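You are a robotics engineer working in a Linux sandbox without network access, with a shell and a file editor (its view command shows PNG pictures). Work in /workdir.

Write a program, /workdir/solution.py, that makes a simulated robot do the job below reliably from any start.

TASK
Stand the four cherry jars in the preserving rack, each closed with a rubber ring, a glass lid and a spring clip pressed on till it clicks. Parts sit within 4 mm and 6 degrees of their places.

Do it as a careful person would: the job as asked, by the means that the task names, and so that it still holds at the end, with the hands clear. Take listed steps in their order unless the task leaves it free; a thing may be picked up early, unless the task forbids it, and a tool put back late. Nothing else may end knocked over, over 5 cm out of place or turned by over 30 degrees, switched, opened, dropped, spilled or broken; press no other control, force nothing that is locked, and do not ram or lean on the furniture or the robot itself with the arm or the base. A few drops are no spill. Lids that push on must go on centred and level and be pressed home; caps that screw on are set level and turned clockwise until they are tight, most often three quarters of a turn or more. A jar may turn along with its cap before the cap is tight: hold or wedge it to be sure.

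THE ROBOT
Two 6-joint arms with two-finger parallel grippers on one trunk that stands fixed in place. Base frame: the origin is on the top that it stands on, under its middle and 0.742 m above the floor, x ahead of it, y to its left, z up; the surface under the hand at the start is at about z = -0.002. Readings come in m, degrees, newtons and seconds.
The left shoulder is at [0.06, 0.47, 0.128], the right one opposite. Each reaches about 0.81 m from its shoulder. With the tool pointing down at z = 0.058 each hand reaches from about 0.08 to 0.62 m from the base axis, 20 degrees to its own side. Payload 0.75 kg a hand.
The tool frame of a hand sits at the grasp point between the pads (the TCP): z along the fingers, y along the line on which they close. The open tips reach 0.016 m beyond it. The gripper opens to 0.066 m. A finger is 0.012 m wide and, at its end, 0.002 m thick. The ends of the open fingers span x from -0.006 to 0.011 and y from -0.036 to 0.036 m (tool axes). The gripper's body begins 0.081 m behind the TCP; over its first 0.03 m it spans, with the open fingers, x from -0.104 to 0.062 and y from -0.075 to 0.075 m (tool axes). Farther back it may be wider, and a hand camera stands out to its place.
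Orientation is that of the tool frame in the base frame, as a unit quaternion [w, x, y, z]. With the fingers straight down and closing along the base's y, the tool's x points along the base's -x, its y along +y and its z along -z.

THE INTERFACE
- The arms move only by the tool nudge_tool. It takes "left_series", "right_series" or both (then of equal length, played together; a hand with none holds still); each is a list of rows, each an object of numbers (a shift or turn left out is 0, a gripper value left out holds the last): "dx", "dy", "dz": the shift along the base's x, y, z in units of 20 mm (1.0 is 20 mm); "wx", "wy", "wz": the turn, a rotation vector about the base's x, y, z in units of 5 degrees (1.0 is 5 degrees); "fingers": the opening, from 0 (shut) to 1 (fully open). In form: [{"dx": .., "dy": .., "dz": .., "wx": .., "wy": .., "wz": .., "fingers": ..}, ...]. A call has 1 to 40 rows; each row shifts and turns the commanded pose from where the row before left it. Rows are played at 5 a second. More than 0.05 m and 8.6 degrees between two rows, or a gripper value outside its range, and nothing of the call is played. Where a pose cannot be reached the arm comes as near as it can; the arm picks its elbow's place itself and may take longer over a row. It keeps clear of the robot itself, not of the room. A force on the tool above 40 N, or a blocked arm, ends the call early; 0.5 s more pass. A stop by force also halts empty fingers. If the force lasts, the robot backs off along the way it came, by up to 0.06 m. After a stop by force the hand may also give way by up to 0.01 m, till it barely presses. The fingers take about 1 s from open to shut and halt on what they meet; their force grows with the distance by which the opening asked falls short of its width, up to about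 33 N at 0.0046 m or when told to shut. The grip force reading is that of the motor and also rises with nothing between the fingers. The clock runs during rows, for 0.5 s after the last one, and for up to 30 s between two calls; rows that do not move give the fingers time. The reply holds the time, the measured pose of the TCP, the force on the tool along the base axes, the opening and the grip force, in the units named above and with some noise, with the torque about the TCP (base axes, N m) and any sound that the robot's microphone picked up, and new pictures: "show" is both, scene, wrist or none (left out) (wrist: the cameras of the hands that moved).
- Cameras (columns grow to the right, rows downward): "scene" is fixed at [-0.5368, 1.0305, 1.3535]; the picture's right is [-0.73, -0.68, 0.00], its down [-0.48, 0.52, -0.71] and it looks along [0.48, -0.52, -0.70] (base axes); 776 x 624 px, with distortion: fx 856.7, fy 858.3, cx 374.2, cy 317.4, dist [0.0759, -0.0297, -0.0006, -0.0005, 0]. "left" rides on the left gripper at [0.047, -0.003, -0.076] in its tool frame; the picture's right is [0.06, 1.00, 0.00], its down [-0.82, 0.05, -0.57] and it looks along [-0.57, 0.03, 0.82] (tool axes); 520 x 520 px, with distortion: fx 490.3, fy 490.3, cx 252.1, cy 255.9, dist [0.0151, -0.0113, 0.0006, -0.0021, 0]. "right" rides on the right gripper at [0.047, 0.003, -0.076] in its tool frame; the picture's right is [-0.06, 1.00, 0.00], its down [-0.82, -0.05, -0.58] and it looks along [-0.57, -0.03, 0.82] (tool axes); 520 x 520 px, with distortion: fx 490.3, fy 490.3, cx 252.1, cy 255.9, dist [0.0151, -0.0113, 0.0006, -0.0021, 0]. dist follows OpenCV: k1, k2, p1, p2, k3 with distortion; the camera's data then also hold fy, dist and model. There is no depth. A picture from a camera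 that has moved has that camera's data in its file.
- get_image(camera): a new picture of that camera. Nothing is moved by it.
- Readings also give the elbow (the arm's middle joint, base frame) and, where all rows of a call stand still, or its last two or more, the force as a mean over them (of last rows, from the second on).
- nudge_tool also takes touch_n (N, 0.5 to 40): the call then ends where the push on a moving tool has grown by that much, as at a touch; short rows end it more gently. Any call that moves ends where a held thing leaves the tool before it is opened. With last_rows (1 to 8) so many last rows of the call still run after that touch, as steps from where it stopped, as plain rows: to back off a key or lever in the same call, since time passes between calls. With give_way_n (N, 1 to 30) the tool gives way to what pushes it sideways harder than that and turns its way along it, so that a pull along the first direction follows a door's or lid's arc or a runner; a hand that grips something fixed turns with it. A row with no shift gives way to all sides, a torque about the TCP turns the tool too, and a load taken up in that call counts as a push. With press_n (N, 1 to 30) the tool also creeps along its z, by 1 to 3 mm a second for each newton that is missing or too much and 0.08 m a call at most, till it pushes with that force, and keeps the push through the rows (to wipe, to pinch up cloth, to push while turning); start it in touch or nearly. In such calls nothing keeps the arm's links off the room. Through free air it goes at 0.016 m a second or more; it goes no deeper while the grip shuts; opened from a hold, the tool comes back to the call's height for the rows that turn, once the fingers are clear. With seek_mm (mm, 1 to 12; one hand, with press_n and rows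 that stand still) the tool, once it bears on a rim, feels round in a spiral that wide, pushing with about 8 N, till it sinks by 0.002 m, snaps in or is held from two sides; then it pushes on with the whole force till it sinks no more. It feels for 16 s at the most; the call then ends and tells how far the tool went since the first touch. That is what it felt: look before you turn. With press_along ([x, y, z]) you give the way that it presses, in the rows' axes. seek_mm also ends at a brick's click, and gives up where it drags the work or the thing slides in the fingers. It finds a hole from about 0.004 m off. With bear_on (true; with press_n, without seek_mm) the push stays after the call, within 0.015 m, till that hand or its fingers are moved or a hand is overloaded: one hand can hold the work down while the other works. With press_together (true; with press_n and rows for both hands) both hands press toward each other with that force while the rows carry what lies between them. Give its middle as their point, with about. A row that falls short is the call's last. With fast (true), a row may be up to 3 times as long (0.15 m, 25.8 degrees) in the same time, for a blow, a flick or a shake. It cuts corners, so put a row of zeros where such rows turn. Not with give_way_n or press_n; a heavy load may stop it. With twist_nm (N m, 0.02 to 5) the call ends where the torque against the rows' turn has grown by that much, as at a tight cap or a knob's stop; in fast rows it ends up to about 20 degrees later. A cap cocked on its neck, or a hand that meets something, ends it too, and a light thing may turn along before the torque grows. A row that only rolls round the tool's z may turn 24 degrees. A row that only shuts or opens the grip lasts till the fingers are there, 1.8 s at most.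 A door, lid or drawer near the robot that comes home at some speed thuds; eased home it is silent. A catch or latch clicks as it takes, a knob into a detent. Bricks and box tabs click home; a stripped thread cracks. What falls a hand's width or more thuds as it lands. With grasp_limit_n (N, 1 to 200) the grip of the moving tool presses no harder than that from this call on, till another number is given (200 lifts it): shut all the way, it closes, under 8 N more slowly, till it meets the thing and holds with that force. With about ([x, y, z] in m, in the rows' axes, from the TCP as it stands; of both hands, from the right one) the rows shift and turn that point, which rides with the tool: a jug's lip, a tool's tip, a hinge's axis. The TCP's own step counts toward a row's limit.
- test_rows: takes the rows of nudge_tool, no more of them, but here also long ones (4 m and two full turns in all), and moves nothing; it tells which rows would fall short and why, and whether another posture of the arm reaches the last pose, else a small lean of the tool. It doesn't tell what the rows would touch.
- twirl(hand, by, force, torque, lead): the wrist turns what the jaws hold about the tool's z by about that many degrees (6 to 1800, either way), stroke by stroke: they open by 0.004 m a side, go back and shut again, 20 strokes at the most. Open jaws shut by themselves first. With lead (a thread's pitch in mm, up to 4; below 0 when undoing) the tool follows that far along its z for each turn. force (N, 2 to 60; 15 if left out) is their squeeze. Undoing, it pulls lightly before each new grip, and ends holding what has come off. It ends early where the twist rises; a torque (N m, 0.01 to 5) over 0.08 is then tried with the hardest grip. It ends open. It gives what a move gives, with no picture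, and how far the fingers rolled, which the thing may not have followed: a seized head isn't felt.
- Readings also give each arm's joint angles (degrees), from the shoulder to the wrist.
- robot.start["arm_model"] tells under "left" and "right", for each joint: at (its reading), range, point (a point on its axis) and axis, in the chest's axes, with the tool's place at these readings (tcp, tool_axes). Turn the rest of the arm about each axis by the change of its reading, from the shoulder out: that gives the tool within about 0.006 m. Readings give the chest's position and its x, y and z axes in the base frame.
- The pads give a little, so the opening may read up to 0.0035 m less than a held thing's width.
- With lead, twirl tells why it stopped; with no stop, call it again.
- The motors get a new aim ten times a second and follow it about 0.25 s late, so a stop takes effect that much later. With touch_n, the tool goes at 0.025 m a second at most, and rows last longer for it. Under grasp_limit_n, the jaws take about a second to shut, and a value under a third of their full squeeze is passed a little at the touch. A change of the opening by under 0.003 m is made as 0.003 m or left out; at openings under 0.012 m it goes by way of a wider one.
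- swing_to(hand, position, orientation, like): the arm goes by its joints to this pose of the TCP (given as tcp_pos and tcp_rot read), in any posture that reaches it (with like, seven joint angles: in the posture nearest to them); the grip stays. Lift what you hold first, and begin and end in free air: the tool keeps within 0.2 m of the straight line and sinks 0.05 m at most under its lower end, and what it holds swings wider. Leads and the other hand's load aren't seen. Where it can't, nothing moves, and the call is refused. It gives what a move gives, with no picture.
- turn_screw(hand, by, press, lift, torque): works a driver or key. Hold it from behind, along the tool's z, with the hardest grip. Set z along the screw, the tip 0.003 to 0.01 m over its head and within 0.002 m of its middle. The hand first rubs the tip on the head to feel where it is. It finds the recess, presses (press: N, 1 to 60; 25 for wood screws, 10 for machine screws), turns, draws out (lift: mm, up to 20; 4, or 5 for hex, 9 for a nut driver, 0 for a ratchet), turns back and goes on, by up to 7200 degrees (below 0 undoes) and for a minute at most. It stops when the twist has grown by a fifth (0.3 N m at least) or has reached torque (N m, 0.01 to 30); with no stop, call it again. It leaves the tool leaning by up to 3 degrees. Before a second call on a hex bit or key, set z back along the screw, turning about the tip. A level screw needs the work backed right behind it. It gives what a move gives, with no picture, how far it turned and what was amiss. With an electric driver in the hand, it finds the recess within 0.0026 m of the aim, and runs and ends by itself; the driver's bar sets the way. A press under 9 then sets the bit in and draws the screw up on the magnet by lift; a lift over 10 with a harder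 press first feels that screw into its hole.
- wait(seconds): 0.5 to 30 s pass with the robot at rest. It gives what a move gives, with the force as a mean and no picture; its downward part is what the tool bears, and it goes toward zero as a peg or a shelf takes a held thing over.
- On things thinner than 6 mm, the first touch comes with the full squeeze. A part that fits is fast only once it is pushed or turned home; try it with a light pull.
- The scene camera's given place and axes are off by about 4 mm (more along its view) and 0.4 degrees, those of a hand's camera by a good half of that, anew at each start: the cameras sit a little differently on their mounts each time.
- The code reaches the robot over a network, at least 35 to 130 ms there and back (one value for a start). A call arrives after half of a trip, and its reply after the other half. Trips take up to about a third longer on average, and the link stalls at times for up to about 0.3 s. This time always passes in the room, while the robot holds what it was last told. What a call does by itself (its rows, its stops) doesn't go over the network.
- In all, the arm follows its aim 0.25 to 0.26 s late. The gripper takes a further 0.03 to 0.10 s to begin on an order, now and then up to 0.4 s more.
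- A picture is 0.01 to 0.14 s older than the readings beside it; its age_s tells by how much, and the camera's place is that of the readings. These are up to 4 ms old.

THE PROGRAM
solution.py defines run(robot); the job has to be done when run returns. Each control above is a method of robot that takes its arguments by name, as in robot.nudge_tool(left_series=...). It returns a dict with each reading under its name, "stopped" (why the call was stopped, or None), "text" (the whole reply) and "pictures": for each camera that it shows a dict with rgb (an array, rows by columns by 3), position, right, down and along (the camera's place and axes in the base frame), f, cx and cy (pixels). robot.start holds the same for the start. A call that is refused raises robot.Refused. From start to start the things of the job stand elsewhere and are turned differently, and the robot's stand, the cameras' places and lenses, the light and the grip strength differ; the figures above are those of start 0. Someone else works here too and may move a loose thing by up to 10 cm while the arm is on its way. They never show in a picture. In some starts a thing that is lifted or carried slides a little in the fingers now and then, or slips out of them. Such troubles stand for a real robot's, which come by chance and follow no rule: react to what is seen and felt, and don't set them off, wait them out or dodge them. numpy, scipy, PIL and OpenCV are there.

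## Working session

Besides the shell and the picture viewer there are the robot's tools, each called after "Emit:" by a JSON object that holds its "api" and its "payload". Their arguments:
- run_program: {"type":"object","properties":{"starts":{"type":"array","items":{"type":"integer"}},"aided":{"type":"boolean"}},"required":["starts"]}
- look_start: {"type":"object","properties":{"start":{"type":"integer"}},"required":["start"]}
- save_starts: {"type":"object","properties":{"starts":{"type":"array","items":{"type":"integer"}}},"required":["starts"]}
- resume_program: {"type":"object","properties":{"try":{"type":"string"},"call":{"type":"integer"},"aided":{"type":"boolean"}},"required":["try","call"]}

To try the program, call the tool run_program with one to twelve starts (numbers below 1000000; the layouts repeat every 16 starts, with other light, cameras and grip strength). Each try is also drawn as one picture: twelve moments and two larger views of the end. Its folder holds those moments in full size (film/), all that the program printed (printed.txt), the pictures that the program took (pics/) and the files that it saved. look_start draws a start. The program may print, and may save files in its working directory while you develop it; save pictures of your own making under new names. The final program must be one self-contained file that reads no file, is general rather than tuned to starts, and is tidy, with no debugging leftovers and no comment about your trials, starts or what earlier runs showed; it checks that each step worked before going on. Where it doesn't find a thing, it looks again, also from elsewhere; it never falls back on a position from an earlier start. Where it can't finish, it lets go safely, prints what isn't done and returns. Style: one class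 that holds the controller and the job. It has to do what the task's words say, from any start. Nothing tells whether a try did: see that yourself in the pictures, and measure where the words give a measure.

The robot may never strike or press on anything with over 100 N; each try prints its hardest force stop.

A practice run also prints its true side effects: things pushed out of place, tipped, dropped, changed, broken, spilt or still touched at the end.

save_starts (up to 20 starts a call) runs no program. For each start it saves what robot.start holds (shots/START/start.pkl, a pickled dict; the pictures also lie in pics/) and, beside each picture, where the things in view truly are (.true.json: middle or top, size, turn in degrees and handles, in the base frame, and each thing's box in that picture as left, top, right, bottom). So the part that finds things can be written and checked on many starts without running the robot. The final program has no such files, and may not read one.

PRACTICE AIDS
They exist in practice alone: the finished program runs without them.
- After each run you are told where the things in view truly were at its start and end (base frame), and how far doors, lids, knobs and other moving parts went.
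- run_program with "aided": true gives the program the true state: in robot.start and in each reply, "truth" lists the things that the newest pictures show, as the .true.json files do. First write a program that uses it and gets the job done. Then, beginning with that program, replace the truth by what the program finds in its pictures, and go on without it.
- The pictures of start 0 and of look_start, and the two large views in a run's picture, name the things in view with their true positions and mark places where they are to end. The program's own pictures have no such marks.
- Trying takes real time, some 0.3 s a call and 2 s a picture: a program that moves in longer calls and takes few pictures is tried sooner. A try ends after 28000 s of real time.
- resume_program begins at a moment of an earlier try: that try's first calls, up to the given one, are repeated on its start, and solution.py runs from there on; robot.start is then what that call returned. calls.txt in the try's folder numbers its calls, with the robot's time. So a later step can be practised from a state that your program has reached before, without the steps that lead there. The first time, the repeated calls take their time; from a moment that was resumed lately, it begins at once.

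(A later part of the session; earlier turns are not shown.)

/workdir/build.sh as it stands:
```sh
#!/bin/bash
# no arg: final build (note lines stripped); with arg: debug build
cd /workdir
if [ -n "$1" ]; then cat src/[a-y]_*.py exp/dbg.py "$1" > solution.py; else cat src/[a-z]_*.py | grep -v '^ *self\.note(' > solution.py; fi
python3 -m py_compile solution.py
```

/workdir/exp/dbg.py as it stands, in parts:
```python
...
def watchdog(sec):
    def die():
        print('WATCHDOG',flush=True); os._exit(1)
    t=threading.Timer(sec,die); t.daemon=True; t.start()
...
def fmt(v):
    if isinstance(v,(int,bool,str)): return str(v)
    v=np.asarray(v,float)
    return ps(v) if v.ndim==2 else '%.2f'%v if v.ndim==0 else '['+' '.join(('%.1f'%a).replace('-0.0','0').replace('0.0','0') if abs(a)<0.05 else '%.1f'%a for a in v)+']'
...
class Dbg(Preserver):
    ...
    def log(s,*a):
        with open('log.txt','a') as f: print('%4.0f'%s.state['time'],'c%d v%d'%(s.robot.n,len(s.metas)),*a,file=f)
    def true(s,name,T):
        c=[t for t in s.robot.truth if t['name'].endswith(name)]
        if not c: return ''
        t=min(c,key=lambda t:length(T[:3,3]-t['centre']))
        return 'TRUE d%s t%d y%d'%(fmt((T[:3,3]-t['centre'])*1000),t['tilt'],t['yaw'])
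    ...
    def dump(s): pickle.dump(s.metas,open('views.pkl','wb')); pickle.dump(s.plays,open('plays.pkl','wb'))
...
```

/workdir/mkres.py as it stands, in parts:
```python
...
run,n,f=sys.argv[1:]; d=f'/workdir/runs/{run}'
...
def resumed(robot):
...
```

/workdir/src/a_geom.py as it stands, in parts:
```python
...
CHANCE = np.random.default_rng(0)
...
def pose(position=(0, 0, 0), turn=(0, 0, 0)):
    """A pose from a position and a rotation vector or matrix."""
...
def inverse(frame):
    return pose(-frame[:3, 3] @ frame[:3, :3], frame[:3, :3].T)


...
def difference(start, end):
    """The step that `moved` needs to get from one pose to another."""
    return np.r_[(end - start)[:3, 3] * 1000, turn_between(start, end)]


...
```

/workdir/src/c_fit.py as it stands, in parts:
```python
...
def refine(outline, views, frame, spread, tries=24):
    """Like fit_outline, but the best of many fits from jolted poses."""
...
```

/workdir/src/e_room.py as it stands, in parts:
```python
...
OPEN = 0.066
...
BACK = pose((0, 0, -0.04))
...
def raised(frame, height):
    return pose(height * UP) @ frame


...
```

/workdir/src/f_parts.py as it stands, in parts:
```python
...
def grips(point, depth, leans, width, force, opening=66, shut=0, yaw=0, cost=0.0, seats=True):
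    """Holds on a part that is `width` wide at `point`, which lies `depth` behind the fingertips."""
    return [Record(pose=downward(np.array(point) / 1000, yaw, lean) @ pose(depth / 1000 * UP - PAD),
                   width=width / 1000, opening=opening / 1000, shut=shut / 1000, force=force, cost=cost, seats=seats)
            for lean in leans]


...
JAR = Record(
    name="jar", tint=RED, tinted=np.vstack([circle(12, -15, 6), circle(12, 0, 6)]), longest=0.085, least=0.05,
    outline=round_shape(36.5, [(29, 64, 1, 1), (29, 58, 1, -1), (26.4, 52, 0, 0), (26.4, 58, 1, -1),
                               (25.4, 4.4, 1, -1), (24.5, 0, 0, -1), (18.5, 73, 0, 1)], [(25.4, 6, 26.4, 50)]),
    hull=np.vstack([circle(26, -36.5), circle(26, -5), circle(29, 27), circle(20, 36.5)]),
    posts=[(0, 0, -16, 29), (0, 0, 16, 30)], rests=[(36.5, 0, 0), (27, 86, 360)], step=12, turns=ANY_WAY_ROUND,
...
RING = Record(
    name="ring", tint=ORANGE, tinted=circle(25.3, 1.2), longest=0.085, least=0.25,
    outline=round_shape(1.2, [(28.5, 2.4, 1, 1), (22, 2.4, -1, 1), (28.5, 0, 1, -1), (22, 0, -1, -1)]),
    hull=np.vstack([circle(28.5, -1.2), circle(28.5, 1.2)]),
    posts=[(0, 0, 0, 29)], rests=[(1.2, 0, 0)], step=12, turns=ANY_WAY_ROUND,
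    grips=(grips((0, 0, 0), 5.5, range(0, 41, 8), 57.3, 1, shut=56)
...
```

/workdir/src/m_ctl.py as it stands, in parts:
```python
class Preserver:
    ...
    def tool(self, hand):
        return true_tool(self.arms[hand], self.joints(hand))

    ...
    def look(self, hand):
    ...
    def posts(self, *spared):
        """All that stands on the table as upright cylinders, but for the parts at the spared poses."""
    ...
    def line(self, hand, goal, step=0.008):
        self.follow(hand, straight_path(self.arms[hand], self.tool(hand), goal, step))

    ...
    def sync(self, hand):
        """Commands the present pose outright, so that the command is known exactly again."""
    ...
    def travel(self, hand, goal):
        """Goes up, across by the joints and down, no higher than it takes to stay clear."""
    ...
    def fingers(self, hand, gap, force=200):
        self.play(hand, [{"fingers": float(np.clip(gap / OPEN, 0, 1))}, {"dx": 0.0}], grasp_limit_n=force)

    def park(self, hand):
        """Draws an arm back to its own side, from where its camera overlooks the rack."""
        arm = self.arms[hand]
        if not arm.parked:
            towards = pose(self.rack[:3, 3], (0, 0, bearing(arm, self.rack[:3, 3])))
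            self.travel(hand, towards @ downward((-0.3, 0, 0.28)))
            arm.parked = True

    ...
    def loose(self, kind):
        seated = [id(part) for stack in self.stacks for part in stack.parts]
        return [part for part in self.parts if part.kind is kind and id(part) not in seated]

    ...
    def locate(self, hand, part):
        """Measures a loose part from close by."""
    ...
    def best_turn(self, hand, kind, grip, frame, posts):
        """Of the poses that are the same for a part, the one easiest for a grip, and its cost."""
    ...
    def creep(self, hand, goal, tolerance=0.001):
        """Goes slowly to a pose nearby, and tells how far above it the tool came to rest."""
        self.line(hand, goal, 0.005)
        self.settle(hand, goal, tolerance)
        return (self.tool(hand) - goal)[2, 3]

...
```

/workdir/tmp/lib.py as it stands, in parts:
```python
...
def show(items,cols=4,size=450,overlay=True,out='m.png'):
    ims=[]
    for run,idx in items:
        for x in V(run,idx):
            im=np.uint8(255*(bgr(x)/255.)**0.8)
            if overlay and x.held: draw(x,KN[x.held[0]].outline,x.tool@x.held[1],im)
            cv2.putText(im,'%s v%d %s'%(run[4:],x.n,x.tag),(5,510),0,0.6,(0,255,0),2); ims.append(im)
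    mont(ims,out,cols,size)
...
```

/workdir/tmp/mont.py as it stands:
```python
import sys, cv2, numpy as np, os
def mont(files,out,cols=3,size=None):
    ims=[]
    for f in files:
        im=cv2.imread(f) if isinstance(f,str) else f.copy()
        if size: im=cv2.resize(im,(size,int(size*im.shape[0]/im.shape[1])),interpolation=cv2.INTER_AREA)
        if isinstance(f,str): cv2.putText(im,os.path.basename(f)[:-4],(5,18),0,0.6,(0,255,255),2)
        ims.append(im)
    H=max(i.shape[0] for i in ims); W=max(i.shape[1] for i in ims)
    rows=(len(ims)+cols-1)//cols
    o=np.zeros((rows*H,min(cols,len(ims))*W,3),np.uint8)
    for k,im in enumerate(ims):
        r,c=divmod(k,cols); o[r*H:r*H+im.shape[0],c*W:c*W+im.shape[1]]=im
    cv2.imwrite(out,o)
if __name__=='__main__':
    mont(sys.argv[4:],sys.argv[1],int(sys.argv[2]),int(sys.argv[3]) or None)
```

```bash
cd /workdir && grep -v "rack share" runs/015_start9/log.txt | awk '$1>420 && $1<672' | cut -c1-190 | sed 's/; the commanded.*//'; echo; grep -v "rack share" runs/015_start1/log.txt | awk '($1>310 && $1<326) || ($1>630)' | cut -c1-230| sed 's/; the commanded.*//'; grep -h "fingers take" runs/015*/log.txt | cut -c14-
```

```text
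 431 c190 v73 sits jar share=0.31 score=0.07 off=[0.6 -0.3 0.3] frame=(378.7 73.9 42.5 t0.3 y90) TRUE d[1.7 0.9 -0.5] t0 y17
 431 c190 v73 sits jar share=0.36 score=0.15 off=[0.8 -0.4 0.4] frame=(379.0 -12.2 42.4 t0.4 y90) TRUE d[2.0 1.8 -0.6] t0 y-7
 431 c190 v73 sits jar share=0.37 score=0.13 off=[0.4 -0.3 0.5] frame=(292.9 74.7 42.5 t0.5 y90) TRUE d[1.9 0.7 -0.5] t0 y161
 431 c190 v73 sits jar share=0.38 score=0.19 off=[1.5 -0.4 0.7] frame=(293.0 -9.6 42.4 t0.7 y90) TRUE d[2.0 1.4 -0.6] t0 y-142
 440 c194 v75 locate ring score=0.54 frame=(343.6 -150.4 23.5 t0.9 y-0) TRUE d[2.6 1.6 -0.5] t0 y-91
 440 c194 v75 plan ring right 3 cost=[1.4 0.4 0] goals=1 frame=(378.7 73.9 71.5 t0.0 y90) 
 450 c196 v76 pre share=0.52 step=[0.3 0.1 0 0 0 0] 
 452 c197 v76   creep take 1 [0.3 0.3 2.4] F [4.3 3.0 -0.5]
 454 c198 v76   creep take 1 [0.4 0.3 1.1] F [0.2 0.2 1.3]
 456 c199 v76   TEXT right take advance (343.0 -149.4 34.3 t156.5 y15) ['stopped in row 2 (right hand): the held thing left the tool
 456 c199 v76 TROUBLE stopped in row 2 (right hand): the held thing left the tool
 470 c206 v78 locate ring score=0.53 frame=(248.6 -149.3 23.5 t0.8 y0) TRUE d[2.6 0.7 -0.5] t0 y-91
 470 c206 v78 plan ring right 3 cost=[2.2 0.6 0] goals=1 frame=(378.7 73.9 71.5 t0.0 y90) 
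 477 c208 v79 pre share=0.57 step=[0.5 0 0.1 0 0.1 0] 
 479 c209 v79   creep take 1 [-0.2 -1.2 -0.1] F [0.9 0.1 1.1]
 481 c211 v79   creep take 2 [-0.5 0.2 -0.3] F [-2.2 -2.6 -0.4]
 484 c213 v79   TEXT right follow line (248.5 -148.0 58.4 t156.5 y15) ['stopped in row 7 (right hand): the held thing left the tool
 484 c213 v79 TROUBLE stopped in row 7 (right hand): the held thing left the tool
 490 c217 v79   creep recover 1 [-0.4 0.5 1.5] F [0.4 0 1.2]
 491 c218 v79   fingers let_go 65.8 0.1 [0.3 0 -0.8]
 504 c223 v81 locate ring score=0.56 frame=(247.3 -247.4 23.4 t1.0 y-0) TRUE d[2.3 0.6 -0.6] t0 y-91
 504 c223 v81 plan ring right 3 cost=[3.1 0.8 0] goals=1 frame=(378.7 73.9 71.5 t0.0 y90) 
 515 c226 v82 pre share=0.49 step=[0.4 0 0.1 0 0.1 0] 
 517 c227 v82   creep take 1 [-0.4 0.4 0.8] F [1.4 0.1 2.3]
 519 c228 v82   creep take 1 [-0.3 -0.3 0.7] F [0.7 0.1 1.7]
 522 c230 v82   TEXT right follow line (246.2 -246.9 63.0 t156.6 y15) ['stopped in row 7 (right hand): the held thing left the tool
 522 c230 v82 TROUBLE stopped in row 7 (right hand): the held thing left the tool
 528 c234 v82   creep recover 1 [-0.4 -0.1 -0.7] F [0.4 1.5 1.0]
 529 c235 v82   fingers let_go 65.9 0.1 [-0.5 -0.2 -1.4]
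 543 c240 v84 locate ring score=0.55 frame=(246.0 -345.2 23.8 t0.7 y0) TRUE d[2.0 0.8 -0.2] t0 y-91
 543 c240 v84 plan ring right 3 cost=[2.2 2.3 0] goals=1 frame=(378.7 73.9 71.5 t0.0 y90) 
 552 c242 v85 pre share=0.64 step=[0.7 -0.1 0.1 0 0.1 0] 
 554 c243 v85   creep take 1 [0 -0.8 0.6] F [1.0 -0.2 1.5]
 556 c244 v85   creep take 1 [-0.9 -0.4 0.1] F [0.4 0 1.4]
 567 c249 v87 held ring share=0.46 step=[1.2 0 4.8 0.5 -1.2 -0.2] before=0.06 step0=[0.9 0 0.1] frame=(379.3 74.6 90.2 t1.4 y45) TRUE d[2.3 1.6 -0.8] t1 y133
 570 c251 v87   creep put_on 2 [0.2 0.5 0.9] F [-3.8 -6.1 -1.1]
 572 c252 v87   creep put_on 1 [0.5 0.2 0.1] F [0.8 0.1 1.5]
 573 c253 v87   fingers let_go 65.9 0.1 [-0.2 -0.4 -3.8]
 582 c258 v89 sits ring share=0.62 score=0.40 off=[0.3 -0.1 0.7] frame=(379.1 74.1 71.4 t0.7 y90) TRUE d[2.1 1.1 -0.6] t0 y134
 582 c258 v89 sits jar share=0.38 score=0.14 off=[0.8 -0.1 0.3] frame=(379.0 -12.0 42.7 t0.3 y90) TRUE d[2.0 2.0 -0.3] t0 y-7
 582 c258 v89 sits jar share=0.38 score=0.12 off=[0.4 -0.2 0.6] frame=(292.9 74.9 42.6 t0.6 y90) TRUE d[1.9 0.9 -0.4] t0 y161
 582 c258 v89 sits jar share=0.39 score=0.19 off=[1.5 -0.1 0.5] frame=(293.1 -9.5 42.7 t0.5 y90) TRUE d[2.1 1.5 -0.3] t0 y-142
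 590 c262 v91 locate ring score=0.50 frame=(342.6 -149.3 23.4 t1.0 y-0) TRUE d[2.6 0.7 -0.6] t0 y-91
 590 c262 v91 plan ring right 2 cost=[1.3 0.6 0] goals=1 frame=(292.9 74.9 71.5 t0.0 y90) 
 596 c264 v92 pre share=0.60 step=[0.1 0.1 0 0 0 0] 
 598 c265 v92   creep take 1 [0.6 0.5 0] F [0.3 0.1 1.6]
 599 c266 v92   creep take 1 [0.8 -0.2 0.2] F [0.9 1.3 1.0]
 602 c268 v92   TEXT right follow line (345.7 -151.4 54.9 t163.2 y165) ['stopped in row 6 (right hand): the held thing left the tool
 602 c268 v92 TROUBLE stopped in row 6 (right hand): the held thing left the tool
 608 c272 v92   creep recover 1 [-0.1 -0.5 0.3] F [0.7 0.6 1.0]
 609 c273 v92   fingers let_go 65.9 0.1 [-0.4 0.8 -0.7]
 666 c312 v92   TEXT right follow line (180.2 33.6 129.5 t104.5 y-117) ["right hand out of reach, approached as far as the arm can: row 6 (row 6: the arm would meet the robot's body; short b
 666 c312 v92 TROUBLE a pose was out of reach 
 668 c314 v92   TEXT right follow line (177.4 34.8 149.1 t100.7 y-115) ["right hand out of reach, approached as far as the arm can: row 3 (row 3: the arm would meet the robot's body; short b
 668 c314 v92 TROUBLE a pose was out of reach 
 670 c316 v92   TEXT right follow line (176.4 35.7 154.4 t100.7 y-115) ["right hand out of reach, approached as far as the arm can: row 2 (row 2: the arm would meet the robot's body; short b
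 670 c316 v92 TROUBLE a pose was out of reach 

 315 c136 v57 sits jar share=0.36 score=0.09 off=[0.7 -0.1 0.1] frame=(377.0 -3.1 38.2 t0.1 y87) TRUE d[-1.0 -5.1 0.2] t0 y172
 315 c136 v57 sits jar share=0.40 score=0.13 off=[0.9 -0.1 0.3] frame=(291.0 2.9 38.1 t0.3 y87) TRUE d[-1.0 -4.1 0.1] t0 y-144
 324 c140 v59 locate jar score=0.01 frame=(336.8 265.7 23.8 t96.1 y40) TRUE d[-21.2 21.7 -14.2] t0 y177
 324 c140 v59 TROUBLE a jar is not where it was seen 
 664 c308 v104   TEXT right follow line (423.2 -132.7 80.3 t128.9 y-25) ['the right wrist leant on something, up to 16 N', 'stops so far: 1', 'stopped in row 5 (right hand): the arm was blocked (hand on something outside); the com
 664 c308 v104 TROUBLE stopped in row 5 (right hand): the arm was blocked (hand on something outside)
 665 c309 v104   TEXT right recover attempt (423.2 -132.7 80.2 t128.9 y-25) ['stops so far: 1']
 667 c310 v104   TEXT right follow line (430.7 -136.6 88.2 t125.6 y-33) ['stops so far: 1']
 668 c311 v104   TEXT right recover attempt (430.7 -136.7 88.1 t125.5 y-34) ['stops so far: 1']
 669 c312 v104   TEXT right follow line (429.2 -132.9 91.0 t123.2 y-40) ['the right wrist leant on something, up to 11 N', 'stops so far: 2', 'stopped in row 4 (right hand): the arm was blocked
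 669 c312 v104 TROUBLE stopped in row 4 (right hand): the arm was blocked
 670 c313 v104   TEXT right recover attempt (429.2 -133.0 90.7 t123.3 y-40) ['stops so far: 2']
 672 c314 v104   TEXT right follow line (436.0 -139.6 90.3 t118.6 y-53) ['the right wrist leant on something, up to 5 N', 'stops so far: 2']
 673 c315 v104   TEXT right recover attempt (436.4 -140.1 90.4 t118.7 y-54) ['stops so far: 2']
 674 c316 v104   TEXT right follow line (445.0 -144.6 104.8 t114.9 y-66) ['stops so far: 2']
 676 c317 v104   TEXT right recover attempt (444.9 -145.1 105.4 t114.9 y-65) ['stops so far: 2']
 677 c318 v104   TEXT right follow line (453.7 -149.6 124.8 t111.0 y-77) ['stops so far: 2']
 678 c319 v104   TEXT right recover attempt (452.9 -150.4 124.5 t110.5 y-77) ['stops so far: 2']
 680 c320 v104   TEXT right follow line (461.1 -155.2 141.6 t105.9 y-91) ['stops so far: 2']
 681 c321 v104   TEXT right recover attempt (461.0 -155.3 141.6 t105.8 y-91) ['stops so far: 2']
 682 c322 v104   TEXT right follow line (470.2 -164.6 159.4 t101.1 y-106) ['stops so far: 2']
 684 c323 v104   TEXT right recover attempt (472.2 -167.0 159.5 t101.1 y-107) ['stops so far: 2']
 685 c324 v104   TEXT right follow line (486.1 -184.8 172.9 t95.8 y-121) ['stops so far: 2']
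 686 c325 v104   TEXT right recover attempt (486.1 -184.8 172.9 t95.8 y-121) ['stops so far: 2']
 688 c326 v104   TEXT right follow line (502.7 -205.9 190.2 t91.8 y-132) ['stops so far: 2']
 689 c327 v104   TEXT right recover attempt (502.7 -206.0 189.0 t91.6 y-132) ['stops so far: 2']
 691 c328 v104   TEXT right follow line (513.9 -230.3 215.9 t88.2 y-138) ['stops so far: 2']
 692 c329 v104   TEXT right recover attempt (513.9 -230.3 215.9 t88.2 y-138) ['stops so far: 2']
 693 c330 v104   TEXT right follow line (525.4 -255.4 240.5 t84.7 y-144) ['stops so far: 2']
 694 c331 v104   TEXT right recover attempt (525.3 -255.5 240.9 t84.7 y-144) ['stops so far: 2']
 696 c332 v104   TEXT right follow line (536.3 -282.7 251.3 t80.3 y-149) ['stops so far: 2']
 697 c333 v104   TEXT right recover attempt (536.4 -282.8 251.1 t80.3 y-149) ['stops so far: 2']
 699 c334 v104   TEXT right follow line (547.3 -309.9 257.5 t75.6 y-152) ['stops so far: 2']
 700 c335 v104   TEXT right recover attempt (548.7 -309.9 251.5 t75.2 y-152) ['stops so far: 2']
 701 c336 v104   TEXT right follow line (552.8 -341.2 281.6 t72.1 y-154) ['stops so far: 2']
 702 c337 v104   TEXT right recover attempt (552.3 -341.3 281.7 t72.2 y-154) ['stops so far: 2']
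 704 c338 v104   TEXT right follow line (556.1 -370.0 297.2 t68.9 y-155) ['stops so far: 2']
 705 c339 v104   TEXT right recover attempt (556.1 -370.1 297.2 t68.9 y-155) ['stops so far: 2']
 706 c340 v104   TEXT right follow line (559.9 -397.8 310.2 t65.1 y-156) ['stops so far: 2']
 708 c341 v104   TEXT right recover attempt (559.6 -398.8 310.4 t65.1 y-156) ['stops so far: 2']
 709 c342 v104   TEXT right follow line (564.2 -400.4 296.6 t63.8 y-156) ['right hand out of reach, approached as far as the arm can: row 1 (row 1: the arm is stretched; short by 0.017 m and 1.0 degrees)', 'stops so far: 2']
 709 c342 v104 TROUBLE a pose was out of reach 
 710 c343 v104   TEXT right recover attempt (564.2 -400.3 296.7 t63.8 y-156) ['stops so far: 2']
 712 c344 v104   TEXT right follow line (566.3 -430.4 308.1 t60.2 y-157) ['stops so far: 2']
 713 c345 v104   TEXT right recover attempt (566.0 -430.9 306.8 t60.1 y-157) ['stops so far: 2']
 715 c346 v104   TEXT right follow line (572.5 -460.8 307.4 t55.6 y-157) ['stops so far: 2']
 722 c348 v104   TEXT right follow travel (195.0 -221.7 282.0 t179.8 y-118) ['stops so far: 2']
   fingers take 54.9 32.6 [-1.1 -0.5 -1.0]
   fingers take 55.9 32.6 [0.7 -0.8 -0.9]
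   fingers take 56.3 32.7 [-0.2 0.1 -0.5]
   fingers take 56.3 33.0 [0 -0.1 0]
   fingers take 56.6 31.7 [-0.3 0.5 0.1]
   fingers take 56.2 31.7 [0.3 0.1 0.1]
   fingers take 55.9 31.8 [0.1 0.5 -1.5]
   fingers take 57.0 32.3 [0.6 -0.3 0.5]
   fingers take 56.3 32.4 [-0.1 -0.2 -1.0]
   fingers take 55.8 32.4 [-0.4 0.4 0]
   fingers take 56.3 31.8 [0 0.1 0]
   fingers take 56.3 32.0 [-0.2 0.3 0]
```

```bash
cd /workdir && cut -c1-150 runs/012_start1/log.txt | grep -v "locate\|creep" | head -40; cut -c1-150 runs/013_start1/log.txt | grep -v "locate\|creep" | head -40; tail -5 runs/014_start1/log.txt | cut -c1-150
```

```text
 412 c4 v0 (191.8 -83.3 26.1 t124.7 y140)
 418 c8 v0   fingers run 56.5 16.0 [-0.3 -0.3 -1.5]
 420 c12 v3 1 [-0.8 -0.4 2.9 0 0 0] 0.0553 [-1.7, 0.2, -2.7] TRUE d[-1.1 -4.5 -2.4] t1 y-91
 422 c14 v4   TEXT right line run (271.1 -143.7 37.8 t179.9 y-180) ['stopped in row 1 (right hand): the held thing left the tool; the commanded pose i
 422 c14 v4 stopped in row 1 (right hand): the held thing left the tool; the commanded pose is now the measured one
 433 c21 v4   fingers run 40.7 32.9 [0.3 -1.1 -1.5]
 434 c25 v7 1 [0 -0.4 0 -0.2 0.1 0.3] 0.0407 [-0.3, -1.7, -8.6] TRUE d[-1.1 -17.5 1.6] t29 y-101
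 435 c28 v9 2 [-0.8 -1.2 0.7 -0.4 0.3 0.2] 0.0407 [-0.1, 0.0, -8.3] TRUE d[-0.1 -17.5 1.6] t29 y-101
 436 c31 v11 3 [-1.3 -1.6 1.6 -0.7 0.6 0.1] 0.0407 [0.1, -1.4, -9.2] TRUE d[-0.1 -16.5 0.6] t29 y-101
 438 c34 v13 4 [-1.3 -1.6 4.5 -0.6 0.6 0.1] 0.0407 [0.3, -0.7, -10.0] TRUE d[-0.1 -16.5 -2.4] t28 y-101
 439 c37 v15 5 [-1.2 -1.4 7.6 -0.6 0.5 0] 0.0408 [0.3, -0.6, -9.8] TRUE d[-0.1 -16.5 -5.4] t27 y-101
 440 c40 v17 6 [-1.6 -1.9 8.1 -0.9 0.7 0] 0.0409 [0.6, -0.1, -12.5] TRUE d[0.9 -15.5 -6.4] t27 y-101
 420 c9 v2   fingers run 56.5 15.8 [0.8 -0.7 -0.3]
 420 c10 v3 8 15 0 [1.2 -1.2 -0.7] 0.0565 [1.6 0.1 -1.2 -0.1 0.1 0] TRUE d[-2.4 -3.7 0.5] t0 y-89
 422 c12 v4 8 15 3 [-0.7 -1.0 1.6] 0.0557 [0.9 0.3 0 -0.6 -0.8 0] TRUE d[-2.6 -4.3 -0.4] t0 y-89
 423 c14 v5 8 15 6 [0.7 -1.8 5.3] 0.0465 [0.2 4.0 1.2 -3.6 0.7 0] TRUE d[-2.5 -0.3 2.1] t2 y-89
 424 c15 v5   TEXT right line run (271.0 -143.9 37.5 t179.8 y180) ['stopped in row 1 (right hand): the held thing left the tool; the commanded pose is
 424 c15 v5 stopped in row 1 (right hand): the held thing left the tool; the commanded pose is now the measured one
 444 c25 v7   fingers run 55.1 13.1 [-0.5 0.1 -1.8]
 444 c26 v8 11 15 0 [0 0.6 -0.9] 0.0551 [0.8 0.1 -1.1 0 -0.1 0] TRUE d[-2.6 -3.4 0.3] t0 y-89
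 446 c27 v8   TEXT right line run (175.9 -142.1 26.9 t179.8 y-180) ['stopped in row 2 (right hand): the held thing left the tool; the commanded pose i
 446 c27 v8 stopped in row 2 (right hand): the held thing left the tool; the commanded pose is now the measured one
 467 c37 v10   fingers run 54.5 12.9 [0.1 -0.2 -0.3]
 467 c38 v11 14 15 0 [-0.2 -0.1 -0.3] 0.0545 [0 0.2 -0.7 -0.1 0.1 0] TRUE d[-3.1 -3.1 0.4] t0 y-89
 469 c39 v11   TEXT right line run (175.8 -240.7 25.5 t179.9 y180) ['stopped in row 2 (right hand): the held thing left the tool; the commanded pose i
 469 c39 v11 stopped in row 2 (right hand): the held thing left the tool; the commanded pose is now the measured one
 493 c49 v13   fingers run 57.1 3.9 [-0.5 -0.4 -1.4]
 493 c50 v14 8 5 0 [-0.2 -0.4 -1.2] 0.0571 [0 0.3 -1.6 -0.3 -0.1 0] TRUE d[-5.0 -3.4 0.4] t0 y-89
 494 c52 v15 8 5 3 [-0.1 -0.5 2.8] 0.0555 [-1.1 0 2.6 -2.7 -3.2 0] TRUE d[-3.8 -3.9 -1.9] t2 y-89
 496 c54 v16 8 5 6 [0.1 -0.4 6.3] 0.0542 [-0.8 0.1 5.4 -4.1 -2.4 0] TRUE d[-4.0 -3.7 -1.0] t3 y-89
 497 c55 v16   TEXT right line run (175.5 -340.4 36.8 t179.8 y180) ['stopped in row 1 (right hand): the held thing left the tool; the commanded pose i
 497 c55 v16 stopped in row 1 (right hand): the held thing left the tool; the commanded pose is now the measured one
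 487 c66 v25   TEXT right line run (175.2 -242.4 38.0 t179.9 y-180) ['stopped in row 1 (right hand): the held thing left the tool; the commanded pose 
 500 c73 v27 locate ring score=0.56 frame=(171.8 -339.3 18.9 t0.9 y0) TRUE d[-4.2 -3.3 -0.1] t0 y-89
 508 c75 v27   creep run 1 [0.1 -0.1 0.2] F [0.6 -0.3 1.3]
 509 c77 v28 55 3 0 [-0.3 -0.4 -1.0] 0.0571 5.1 [-0.2 0 -1.4 -0.4 -0.2 0] TRUE d[-4.5 -3.8 -1.1] t0 y-89
 511 c78 v28   TEXT right line run (175.5 -339.8 31.6 t179.8 y180) ['stopped in row 2 (right hand): the held thing left the tool; the commanded pose i
```

```bash
cd /workdir/tmp && python3 -c "
from lib import *
show([('013_start1',[2,3,4,15]),('014_start1',[7,24]),('015_start9',[84,85])],cols=4,size=480,overlay=False)"
```

```text
(no output)
```

View /workdir/tmp/m.png

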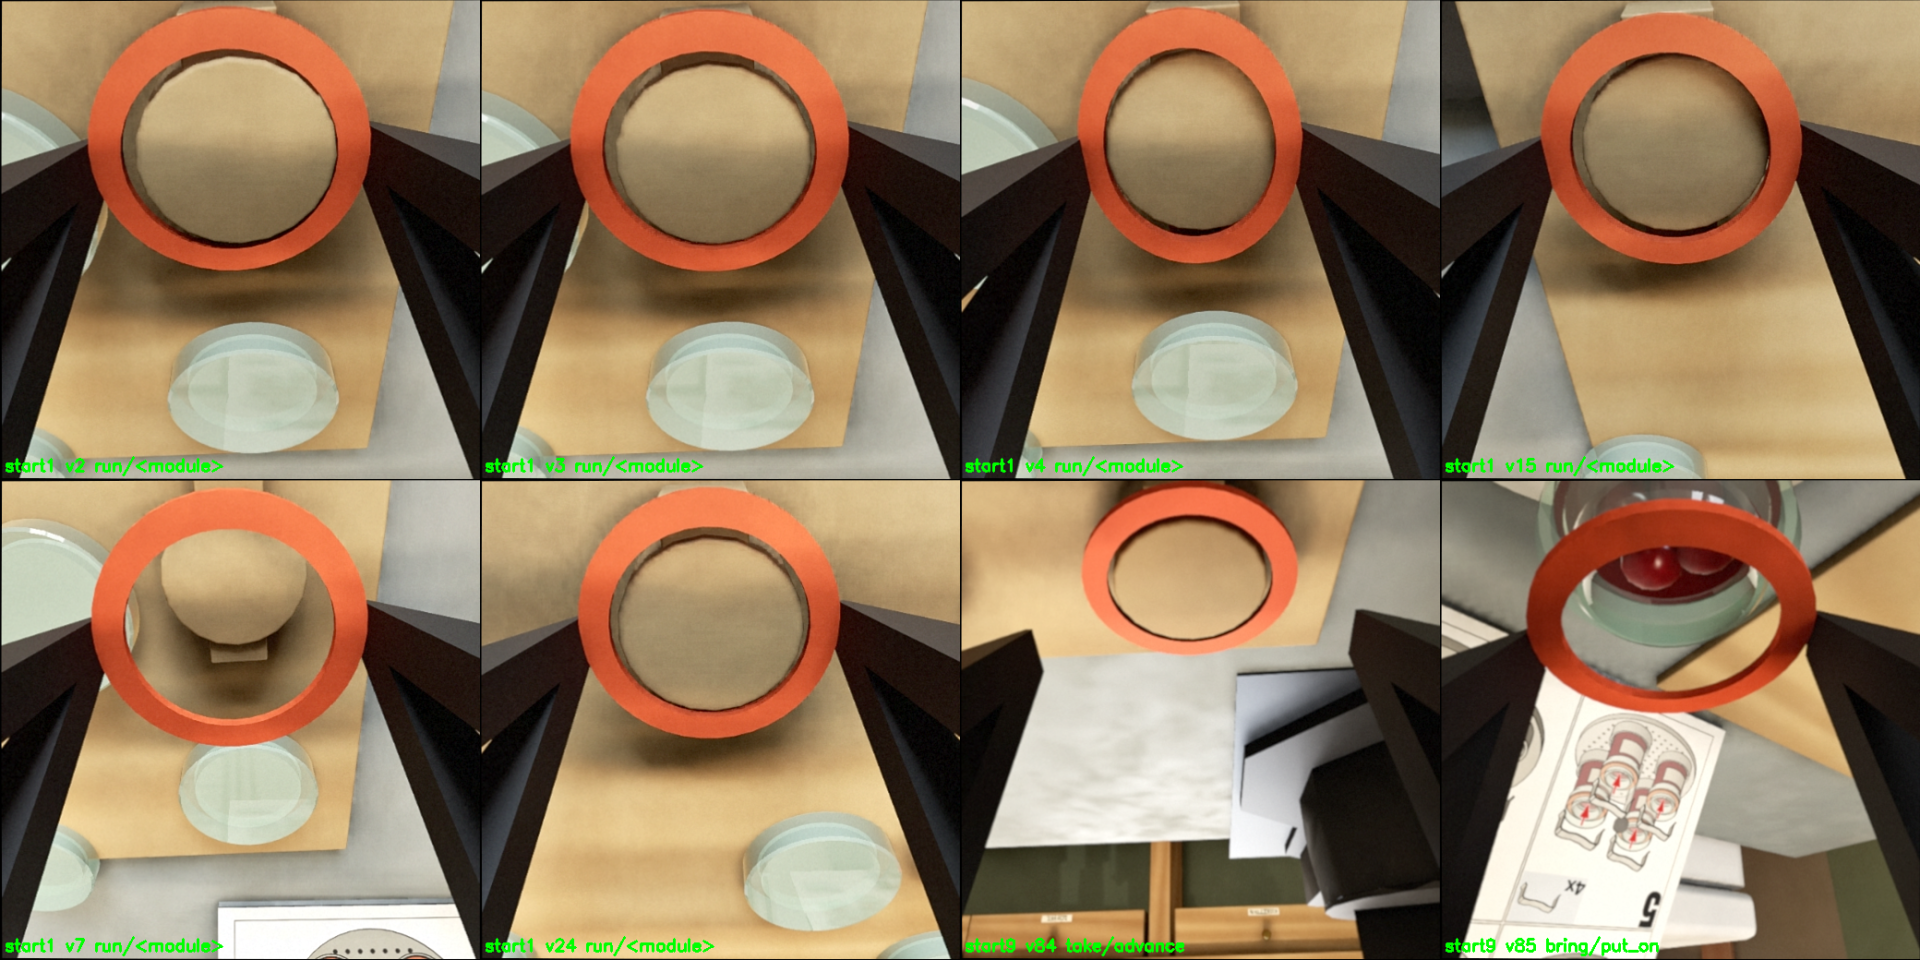

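```bash
cd /workdir && cat > exp/k1.py <<'E'
LIMIT=1e9
def soft(s,f,*a):
    for k in range(3):
        try:
            f(*a); return ''
        except RuntimeError as e:
            s.stops+='S'; s.sync('right')
def run(robot):
    watchdog(1200); s=resumed(robot); h='right'; s.note=lambda *a,**k:0; log=s.log; s.log=lambda *a:0
    rings=sorted(s.loose(RING),key=lambda p:p.rank); bad=set()
    T=[(7,((0,15),(0,1))),(7,((56,1),(56,1))),(14,((53.5,1),)),(14,((0,15),(0,1))),
       (7,((0,15),(0,1.5))),(14,((0,200),)),(14,((0,2),)),(14,((54,200),)),
       (18,((52.5,1),)),(18,((54,200),)),(7,((0,15),(62,200),(56,1))),(14,((0,1),)),
       (18,((0,4),)),(7,((0,15),(0,1))),(14,((53.5,1),)),(18,((53,200),))]
    n=0
    for depth,seq in T:
        for _ in range(4):
            n+=1; part=rings[n%4]
            if n%4 not in bad: break
        else: break
        grip=grips((0,0,0),depth,(24,),57,1)[0]
        c,P=s.best_turn(h,RING,grip,pose(part.pose[:3,3],(0,0,CHANCE.uniform(0,15))),s.posts(part.pose))
        s.travel(h,P@grip.pose@BACK); P,sh=refine(RING.outline,[s.look(h)],P,(3,3,.2,.1,.1,.1),6)
        if sh<0.3: bad.add(n%4); log('bad',n%4); continue
        g=P@grip.pose; s.creep(h,g@pose((0,0,-.022))); s.creep(h,g); out=[]; s.stops=''
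        for gap,force in seq:
            soft(s,s.fingers,h,gap/1000,force); out.append('%.1f/%.1f%s'%(s.gap(h)*1000,s.state[h+'_finger_force'],s.stops)); s.stops=''
        g=s.tool(h); held=inverse(g)@P; out.append('d%.1f'%(16-held[2,3]*1000))
        for k in (8,30,90):
            soft(s,s.line,h,raised(g,0.001*k),0.005 if k<50 else 0.02)
            v=s.look(h); F,sh=refine(RING.outline,[v],v.tool@held,(4,4,4,10,10,1),10); d=difference(held,inverse(v.tool)@F)
            out.append('| %.1f/%.1f%s %.2f %s'%(s.gap(h)*1000,s.state[h+'_finger_force'],s.stops,sh,fmt(d[[0,2,3,4]]))); s.stops=''
        log(depth,seq,'yaw%.0f'%np.degrees(np.arctan2(g[1,1],g[0,1])),*out,s.true('ring',v.tool@held)[5:])
        soft(s,s.creep,h,raised(g,0.012)); soft(s,s.creep,h,raised(g,0.002))
        soft(s,s.fingers,h,OPEN); s.line(h,g@BACK)
    s.dump()
E
python3 mkres.py 015_start9 41 exp/k1.py
```

```text
call 89 close_views/inspect
```

```bash
cd /workdir && python3 mkres.py 015_start9 40 exp/k1.py
```

```text
call 87 survey/attempt
```

Emit:
{"api": "resume_program", "payload": {"try": "015_start9", "call": 87, "aided": true}}

```text
start 9: the program crashed; ended at 195 s after 1 calls; force stops 0; side effects: none; picture: runs/016_start9/film.png
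truly, at the start (base frame, m): preserving rack middle [0.334, 0.03, 0.056], turned -91.0 degrees; cherry jar middle [0.444, 0.179, 0.043], turned 9.0 degrees; rubber ring middle [0.246, -0.15, 0.024], turned -91.0 degrees; glass lid middle [0.44, -0.426, 0.005], turned -50.0 degrees; cherry jar middle [0.42, 0.312, 0.043], turned 3.0 degrees; rubber ring middle [0.245, -0.248, 0.024], turned -91.0 degrees; glass lid middle [0.353, -0.261, 0.013], turned -110.0 degrees; cherry jar middle [0.405, 0.514, 0.026], turned -13.0 degrees; rubber ring middle [0.244, -0.346, 0.024], turned -91.0 degrees; glass lid middle [0.403, -0.159, 0.013], turned -43.0 degrees; cherry jar middle [0.328, 0.21, 0.043], turned -97.0 degrees; rubber ring middle [0.341, -0.152, 0.024], turned -91.0 degrees; glass lid middle [0.328, -0.412, 0.01], turned -177.0 degrees; spring clip middle [0.231, 0.418, 0.014], turned 146.0 degrees; spring clip middle [0.231, 0.299, 0.014], turned 74.0 degrees; spring clip middle [0.146, 0.197, 0.006], turned -134.0 degrees
truly, at the end (base frame, m): preserving rack middle [0.334, 0.03, 0.056], turned -91.0 degrees; cherry jar middle [0.444, 0.179, 0.043], turned 9.0 degrees; rubber ring middle [0.246, -0.15, 0.024], turned -91.0 degrees; glass lid middle [0.44, -0.426, 0.005], turned -50.0 degrees; cherry jar middle [0.42, 0.312, 0.043], turned 3.0 degrees; rubber ring middle [0.245, -0.248, 0.024], turned -91.0 degrees; glass lid middle [0.353, -0.261, 0.013], turned -110.0 degrees; cherry jar middle [0.405, 0.514, 0.026], turned -13.0 degrees; rubber ring middle [0.244, -0.346, 0.024], turned -91.0 degrees; glass lid middle [0.403, -0.159, 0.013], turned -43.0 degrees; cherry jar middle [0.328, 0.21, 0.043], turned -97.0 degrees; rubber ring middle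 [0.341, -0.152, 0.024], turned -91.0 degrees; spring clip middle [0.231, 0.418, 0.014], turned 146.0 degrees; spring clip middle [0.231, 0.299, 0.014], turned 74.0 degrees; spring clip middle [0.146, 0.197, 0.006], turned -134.0 degrees; spring clip middle [0.313, 0.329, 0.014], turned 59.0 degrees
Traceback (most recent call last):
  File "solution.py", line 1458, in run
    n+=1; part=rings[n%4]
               ~~~~~^^^^^
IndexError: list index out of range
```

```bash
cd /workdir && cut -c12- runs/016_start9/log.txt
```

```text
cut: runs/016_start9/log.txt: No such file or directory
```

```bash
cd /workdir && python3 mkres.py 015_start9 41 exp/k1.py
```

```text
call 89 close_views/inspect
```

Emit:
{"api": "resume_program", "payload": {"try": "015_start9", "call": 87, "aided": true}}

```text
start 9: the program ran to its end; ended at 252 s after 37 calls; force stops 3, the hardest at 45 N; side effects: none; picture: runs/017_start9/film.png
truly, at the start (base frame, m): preserving rack middle [0.334, 0.03, 0.056], turned -91.0 degrees; cherry jar middle [0.444, 0.179, 0.043], turned 9.0 degrees; rubber ring middle [0.246, -0.15, 0.024], turned -91.0 degrees; glass lid middle [0.44, -0.426, 0.005], turned -50.0 degrees; cherry jar middle [0.42, 0.312, 0.043], turned 3.0 degrees; rubber ring middle [0.245, -0.248, 0.024], turned -91.0 degrees; glass lid middle [0.353, -0.261, 0.013], turned -110.0 degrees; cherry jar middle [0.405, 0.514, 0.026], turned -13.0 degrees; rubber ring middle [0.244, -0.346, 0.024], turned -91.0 degrees; glass lid middle [0.403, -0.159, 0.013], turned -43.0 degrees; cherry jar middle [0.328, 0.21, 0.043], turned -97.0 degrees; rubber ring middle [0.341, -0.152, 0.024], turned -91.0 degrees; glass lid middle [0.328, -0.412,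 0.01], turned -177.0 degrees; spring clip middle [0.231, 0.418, 0.014], turned 146.0 degrees; spring clip middle [0.231, 0.299, 0.014], turned 74.0 degrees; spring clip middle [0.146, 0.197, 0.006], turned -134.0 degrees
truly, at the end (base frame, m): preserving rack middle [0.334, 0.03, 0.056], turned -91.0 degrees; cherry jar middle [0.444, 0.179, 0.043], turned 9.0 degrees; rubber ring middle [0.242, -0.163, 0.025], turned -69.0 degrees; glass lid middle [0.441, -0.433, 0.005], turned -54.0 degrees; cherry jar middle [0.42, 0.312, 0.043], turned 3.0 degrees; rubber ring middle [0.244, -0.265, 0.024], turned -89.0 degrees; glass lid middle [0.352, -0.273, 0.013], turned -108.0 degrees; cherry jar middle [0.405, 0.514, 0.026], turned -13.0 degrees; rubber ring middle [0.247, -0.363, 0.024], turned -89.0 degrees; glass lid middle [0.399, -0.169, 0.013], turned -41.0 degrees; cherry jar middle [0.328, 0.21, 0.043], turned -97.0 degrees; rubber ring middle [0.337, -0.164, 0.024], turned -88.0 degrees; glass lid middle [0.332, -0.424, 0.01], turned -177.0 degrees; spring clip middle [0.231, 0.418, 0.014], turned 146.0 degrees; spring clip middle [0.231, 0.299, 0.014], turned 74.0 degrees; spring clip middle [0.146, 0.197, 0.006], turned -134.0 degrees
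```

```bash
cd /workdir && cut -c12- runs/017_start9/log.txt
```

```text
 7 ((0, 15), (0, 1)) yaw-96 56.3/12.4 57.0/3.9 d8.0 | 20.5/2.7S 0.06 [2.9 0.9 -1.8 -2.9] | 2.9/0.1 0.00 [0.7 0.1 -0.5 -0.9] | 0.0/25.1 0.01 [-0.2 0 0.2 0.3] d[1.7 -17.7 92.2] t28 y-85
 bad 2
 bad 3
 bad 0
 bad 1
```

```bash
cd /workdir && cat > exp/k1.py <<'E'
LIMIT=1e9
def soft(s,f,*a):
    for k in range(2):
        try:
            f(*a); return ''
        except RuntimeError as e:
            s.stops+='S'; s.sync('right')
def run(robot):
    watchdog(1200); s=resumed(robot); h='right'; s.note=lambda *a,**k:0; log=s.log; s.log=lambda *a:0
    rings=sorted(s.loose(RING),key=lambda p:p.rank); bad=set()
    T=[(7,((56,1),(56,1),(56,1))),(14,((53.5,1),(53.5,1))),(18,((53,1),(53,1))),(7,((50,15),(62,200),(56,1),(56,1))),
       (14,((55,200),(55,200))),(18,((54,200),)),(14,((54.5,200),)),(18,((53.5,200),)),
       (14,((53.5,15),(53.5,1),(53.5,1),(53.5,1))),(14,((53.5,2),(53.5,2))),(7,((56,15),(56,1),(56,1),(56,1))),(22,((52.5,1),)),
       (18,((52,200),)),(22,((50,200),)),(22,((0,4),)),(14,((0,200),))]
    n=0
    for depth,seq in T:
        for _ in range(4):
            n+=1; part=rings[n%4]
            if n%4 not in bad: break
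        else: break
        grip=grips((0,0,0),depth,(24,),57,1)[0]
        c,P=s.best_turn(h,RING,grips((0,0,0),6,(24,),57,1)[0],pose(part.pose[:3,3],(0,0,CHANCE.uniform(0,15))),s.posts(part.pose))
        if depth>15: grip=grips((0,0,0),15.5,(24 if depth==18 else 8,),57,1)[0]
        s.travel(h,P@grip.pose@BACK); P,sh=refine(RING.outline,[s.look(h)],P,(3,3,.2,.1,.1,.1),6)
        if sh<0.3: bad.add(n%4); log('bad',n%4); continue
        g=P@grip.pose; s.creep(h,g@pose((0,0,-.022))); s.creep(h,g); out=[]; s.stops=''
        for gap,force in seq:
            soft(s,s.fingers,h,gap/1000,force); out.append('%.1f/%.1f%s'%(s.gap(h)*1000,s.state[h+'_finger_force'],s.stops)); s.stops=''
        g=s.tool(h); held=inverse(g)@P; out.append('d%.1f'%(16-held[2,3]*1000))
        for k in (8,30,90):
            soft(s,s.line,h,raised(g,0.001*k),0.005 if k<50 else 0.02)
            v=s.look(h); F,sh=max((refine(RING.outline,[v],v.tool@pose((0,0,z))@held,(4,4,4,10,10,1),6) for z in (0,.005,.01)),key=itemgetter(1)); d=difference(held,inverse(v.tool)@F)
            out.append('| %.1f/%.1f%s %.2f %s'%(s.gap(h)*1000,s.state[h+'_finger_force'],s.stops,sh,fmt(d[[0,2,3,4]]))); s.stops=''
        log('v%d'%len(s.metas),depth,seq,'yaw%.0f'%np.degrees(np.arctan2(g[1,1],g[0,1])),*out,s.true('ring',v.tool@held)[5:])
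        if sh>0.15 or s.state[h+'_finger_force']>1 and s.gap(h)>0.02:
            soft(s,s.creep,h,raised(g,0.018)); soft(s,s.line,h,raised(g,0.003+d[2]/1000))
        soft(s,s.fingers,h,OPEN); s.line(h,raised(g,0.05))
    s.dump()
E
python3 mkres.py 015_start9 41 exp/k1.py
```

```text
call 89 close_views/inspect
```

Emit:
{"api": "resume_program", "payload": {"try": "015_start9", "call": 87, "aided": true}}

```text
start 9: the program ran to its end; ended at 346 s after 104 calls; force stops 0; side effects: none; picture: runs/018_start9/film.png
truly, at the start (base frame, m): preserving rack middle [0.334, 0.03, 0.056], turned -91.0 degrees; cherry jar middle [0.444, 0.179, 0.043], turned 9.0 degrees; rubber ring middle [0.246, -0.15, 0.024], turned -91.0 degrees; glass lid middle [0.44, -0.426, 0.005], turned -50.0 degrees; cherry jar middle [0.42, 0.312, 0.043], turned 3.0 degrees; rubber ring middle [0.245, -0.248, 0.024], turned -91.0 degrees; glass lid middle [0.353, -0.261, 0.013], turned -110.0 degrees; cherry jar middle [0.405, 0.514, 0.026], turned -13.0 degrees; rubber ring middle [0.244, -0.346, 0.024], turned -91.0 degrees; glass lid middle [0.403, -0.159, 0.013], turned -43.0 degrees; cherry jar middle [0.328, 0.21, 0.043], turned -97.0 degrees; rubber ring middle [0.341, -0.152, 0.024], turned -91.0 degrees; glass lid middle [0.328, -0.412, 0.01], turned -177.0 degrees; spring clip middle [0.231, 0.418, 0.014], turned 146.0 degrees; spring clip middle [0.231, 0.299, 0.014], turned 74.0 degrees; spring clip middle [0.146, 0.197, 0.006], turned -134.0 degrees
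truly, at the end (base frame, m): preserving rack middle [0.334, 0.03, 0.056], turned -91.0 degrees; cherry jar middle [0.444, 0.179, 0.043], turned 9.0 degrees; rubber ring middle [0.247, -0.146, 0.025], turned -89.0 degrees; glass lid middle [0.44, -0.426, 0.005], turned -50.0 degrees; cherry jar middle [0.42, 0.312, 0.043], turned 3.0 degrees; rubber ring middle [0.254, -0.259, 0.023], turned -110.0 degrees; glass lid middle [0.353, -0.26, 0.013], turned -111.0 degrees; cherry jar middle [0.405, 0.514, 0.026], turned -13.0 degrees; rubber ring middle [0.243, -0.342, 0.025], turned -89.0 degrees; glass lid middle [0.404, -0.158, 0.013], turned -43.0 degrees; cherry jar middle [0.328, 0.21, 0.043], turned -97.0 degrees; rubber ring middle [0.342, -0.148, 0.025], turned -92.0 degrees; glass lid middle [0.327, -0.412, 0.01], turned -177.0 degrees; spring clip middle [0.231, 0.418, 0.014], turned 146.0 degrees; spring clip middle [0.231, 0.299, 0.014], turned 74.0 degrees; spring clip middle [0.146, 0.197, 0.006], turned -134.0 degrees
```

```bash
cd /workdir && cut -c12- runs/018_start9/log.txt
```

```text
 v4 7 ((56, 1), (56, 1), (56, 1)) yaw-96 56.8/3.6 56.8/3.1 56.8/3.4 d8.9 | 55.8/0.0S 0.46 [2.6 8.9 -5.9 -0.4] | 55.8/0.1 0.00 [-0.8 -0.7 0.1 -2.7] | 55.8/0.0 0.03 [-0.2 -0.9 1.6 -3.9] d[2.5 -3.4 89.5] t7 y-89
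 v8 14 ((53.5, 1), (53.5, 1)) yaw92 54.6/3.1 54.6/3.9 d12.8 | 56.0/2.8S 0.72 [4.0 5.4 -9.8 -0.2] | 53.3/0.0S 0.02 [-0.1 -0.2 -3.0 0.3] | 53.3/0.1 0.08 [-2.3 9.2 -1.7 1.9] d[-5.1 10.8 89.8] t32 y-110
2 v12 18 ((53, 1), (53, 1)) yaw98 56.0/3.1 56.0/3.4 d14.0 | 56.2/3.7S 0.70 [2.2 7.7 2.3 0.6] | 54.1/0.1S 0.00 [-0.1 -0.1 -0.3 -0.2] | 51.0/0.1 0.05 [-0.5 0.1 0.2 0.8] d[2.0 -3.0 92.4] t7 y-89
6 v16 7 ((50, 15), (62, 200), (56, 1), (56, 1)) yaw-89 56.6/15.8 61.4/0.0 56.8/11.8 57.0/3.1 d9.4 | 56.3/1.0 0.80 [0.8 2.5 0 -0.9] | 56.3/0.2 0.77 [2.2 5.8 0.3 -0.6] | 56.3/0.8 0.82 [3.2 7.1 0.1 -0.9] d[2.5 0.9 6.6] t0 y-91
7 bad 1
8 bad 2
9 bad 3
3 v23 18 ((53.5, 200),) yaw103 53.6/31.3S d16.0 | 55.0/8.3 0.70 [1.0 6.8 5.8 1.7] | 54.2/0.1S 0.09 [-4.8 4.2 11.8 10.8] | 54.2/0.0 0.03 [-2.4 -2.1 0.1 -7.0] d[0.9 -0.9 89.9] t7 y-92
24 bad 0
```

```bash
cd /workdir && cat > exp/k1.py <<'E'
LIMIT=1e9
def soft(s,f,*a):
    for k in range(2):
        try:
            f(*a); return ''
        except RuntimeError as e:
            s.stops+='S'; s.sync('right')
def G(s,h):
    r='%.1f/%.1f%s'%(s.gap(h)*1000,s.state[h+'_finger_force'],s.stops); s.stops=''; return r
def seen(s,h,held):
    v=s.look(h); F,sh=max((refine(RING.outline,[v],v.tool@pose((0,0,z))@held,(4,4,4,10,10,1),6) for z in (0,.005,.01)),key=itemgetter(1)); d=difference(held,inverse(v.tool)@F)
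    return sh,d,'| %s %.2f %s'%(G(s,h),sh,fmt(d[[0,2,3,4]]))
def run(robot):
    watchdog(1200); s=resumed(robot); s.note=lambda *a,**k:0; log=s.log; s.log=lambda *a:0; s.stops=''
    h='left'; part=min(s.loose(JAR),key=lambda p:p.rank); s.locate(h,part)
    c,P=s.best_turn(h,JAR,JAR.grips[6],part.pose,s.posts(part.pose)); s.travel(h,P@JAR.grips[6].pose@BACK)
    for depth in (6,11,14,17,21,26,32,6):
        g=P@grips((0,0,24.5),depth,(0,),57,1)[0].pose; s.creep(h,g); s.fingers(h,0,15); a=G(s,h); s.fingers(h,0,4); log('jar',depth,a,G(s,h)); s.fingers(h,OPEN)
    s.line(h,g@BACK); s.park(h); h='right'
    rings=sorted(s.loose(RING),key=lambda p:p.rank)
    T=[(13,0,56.2),(13,24,56.2),(13,24,56.6),(13,0,56.6),(13,16,55.8),(13,16,56.9)]
    for n,(depth,lean,gap) in enumerate(T):
        part=rings[n%4]
        grip=grips((0,0,0),depth,(lean,),57,1)[0]
        c,P=s.best_turn(h,RING,grip,pose(part.pose[:3,3],(0,0,CHANCE.uniform(0,15))),s.posts(part.pose))
        s.travel(h,P@grip.pose@BACK); P,sh=refine(RING.outline,[s.look(h)],P,(3,3,.2,.1,.1,.1),6)
        if sh<0.3: log('bad',n%4); continue
        g=P@grip.pose; s.creep(h,g@pose((0,0,-.022))); s.creep(h,g); out=[]
        soft(s,s.fingers,h,gap/1000,1); out.append(G(s,h))
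        g=s.tool(h); held=inverse(g)@P; out.append('d%.1f'%(16-held[2,3]*1000))
        for k in (5,12,30,90):
            soft(s,s.line,h,raised(g,0.001*k),0.005 if k<50 else 0.02); sh,d,t=seen(s,h,held); out.append(t)
        log('v%d'%len(s.metas),depth,lean,gap,'yaw%.0f'%np.degrees(np.arctan2(g[1,1],g[0,1])),*out)
        if sh>0.15:
            soft(s,s.creep,h,raised(g,0.025)); soft(s,s.line,h,raised(g,0.003+d[2]/1000))
        soft(s,s.fingers,h,OPEN); s.line(h,raised(g,0.05))
    s.dump()
E
python3 mkres.py 015_start9 41 exp/k1.py
```

```text
call 89 close_views/inspect
```

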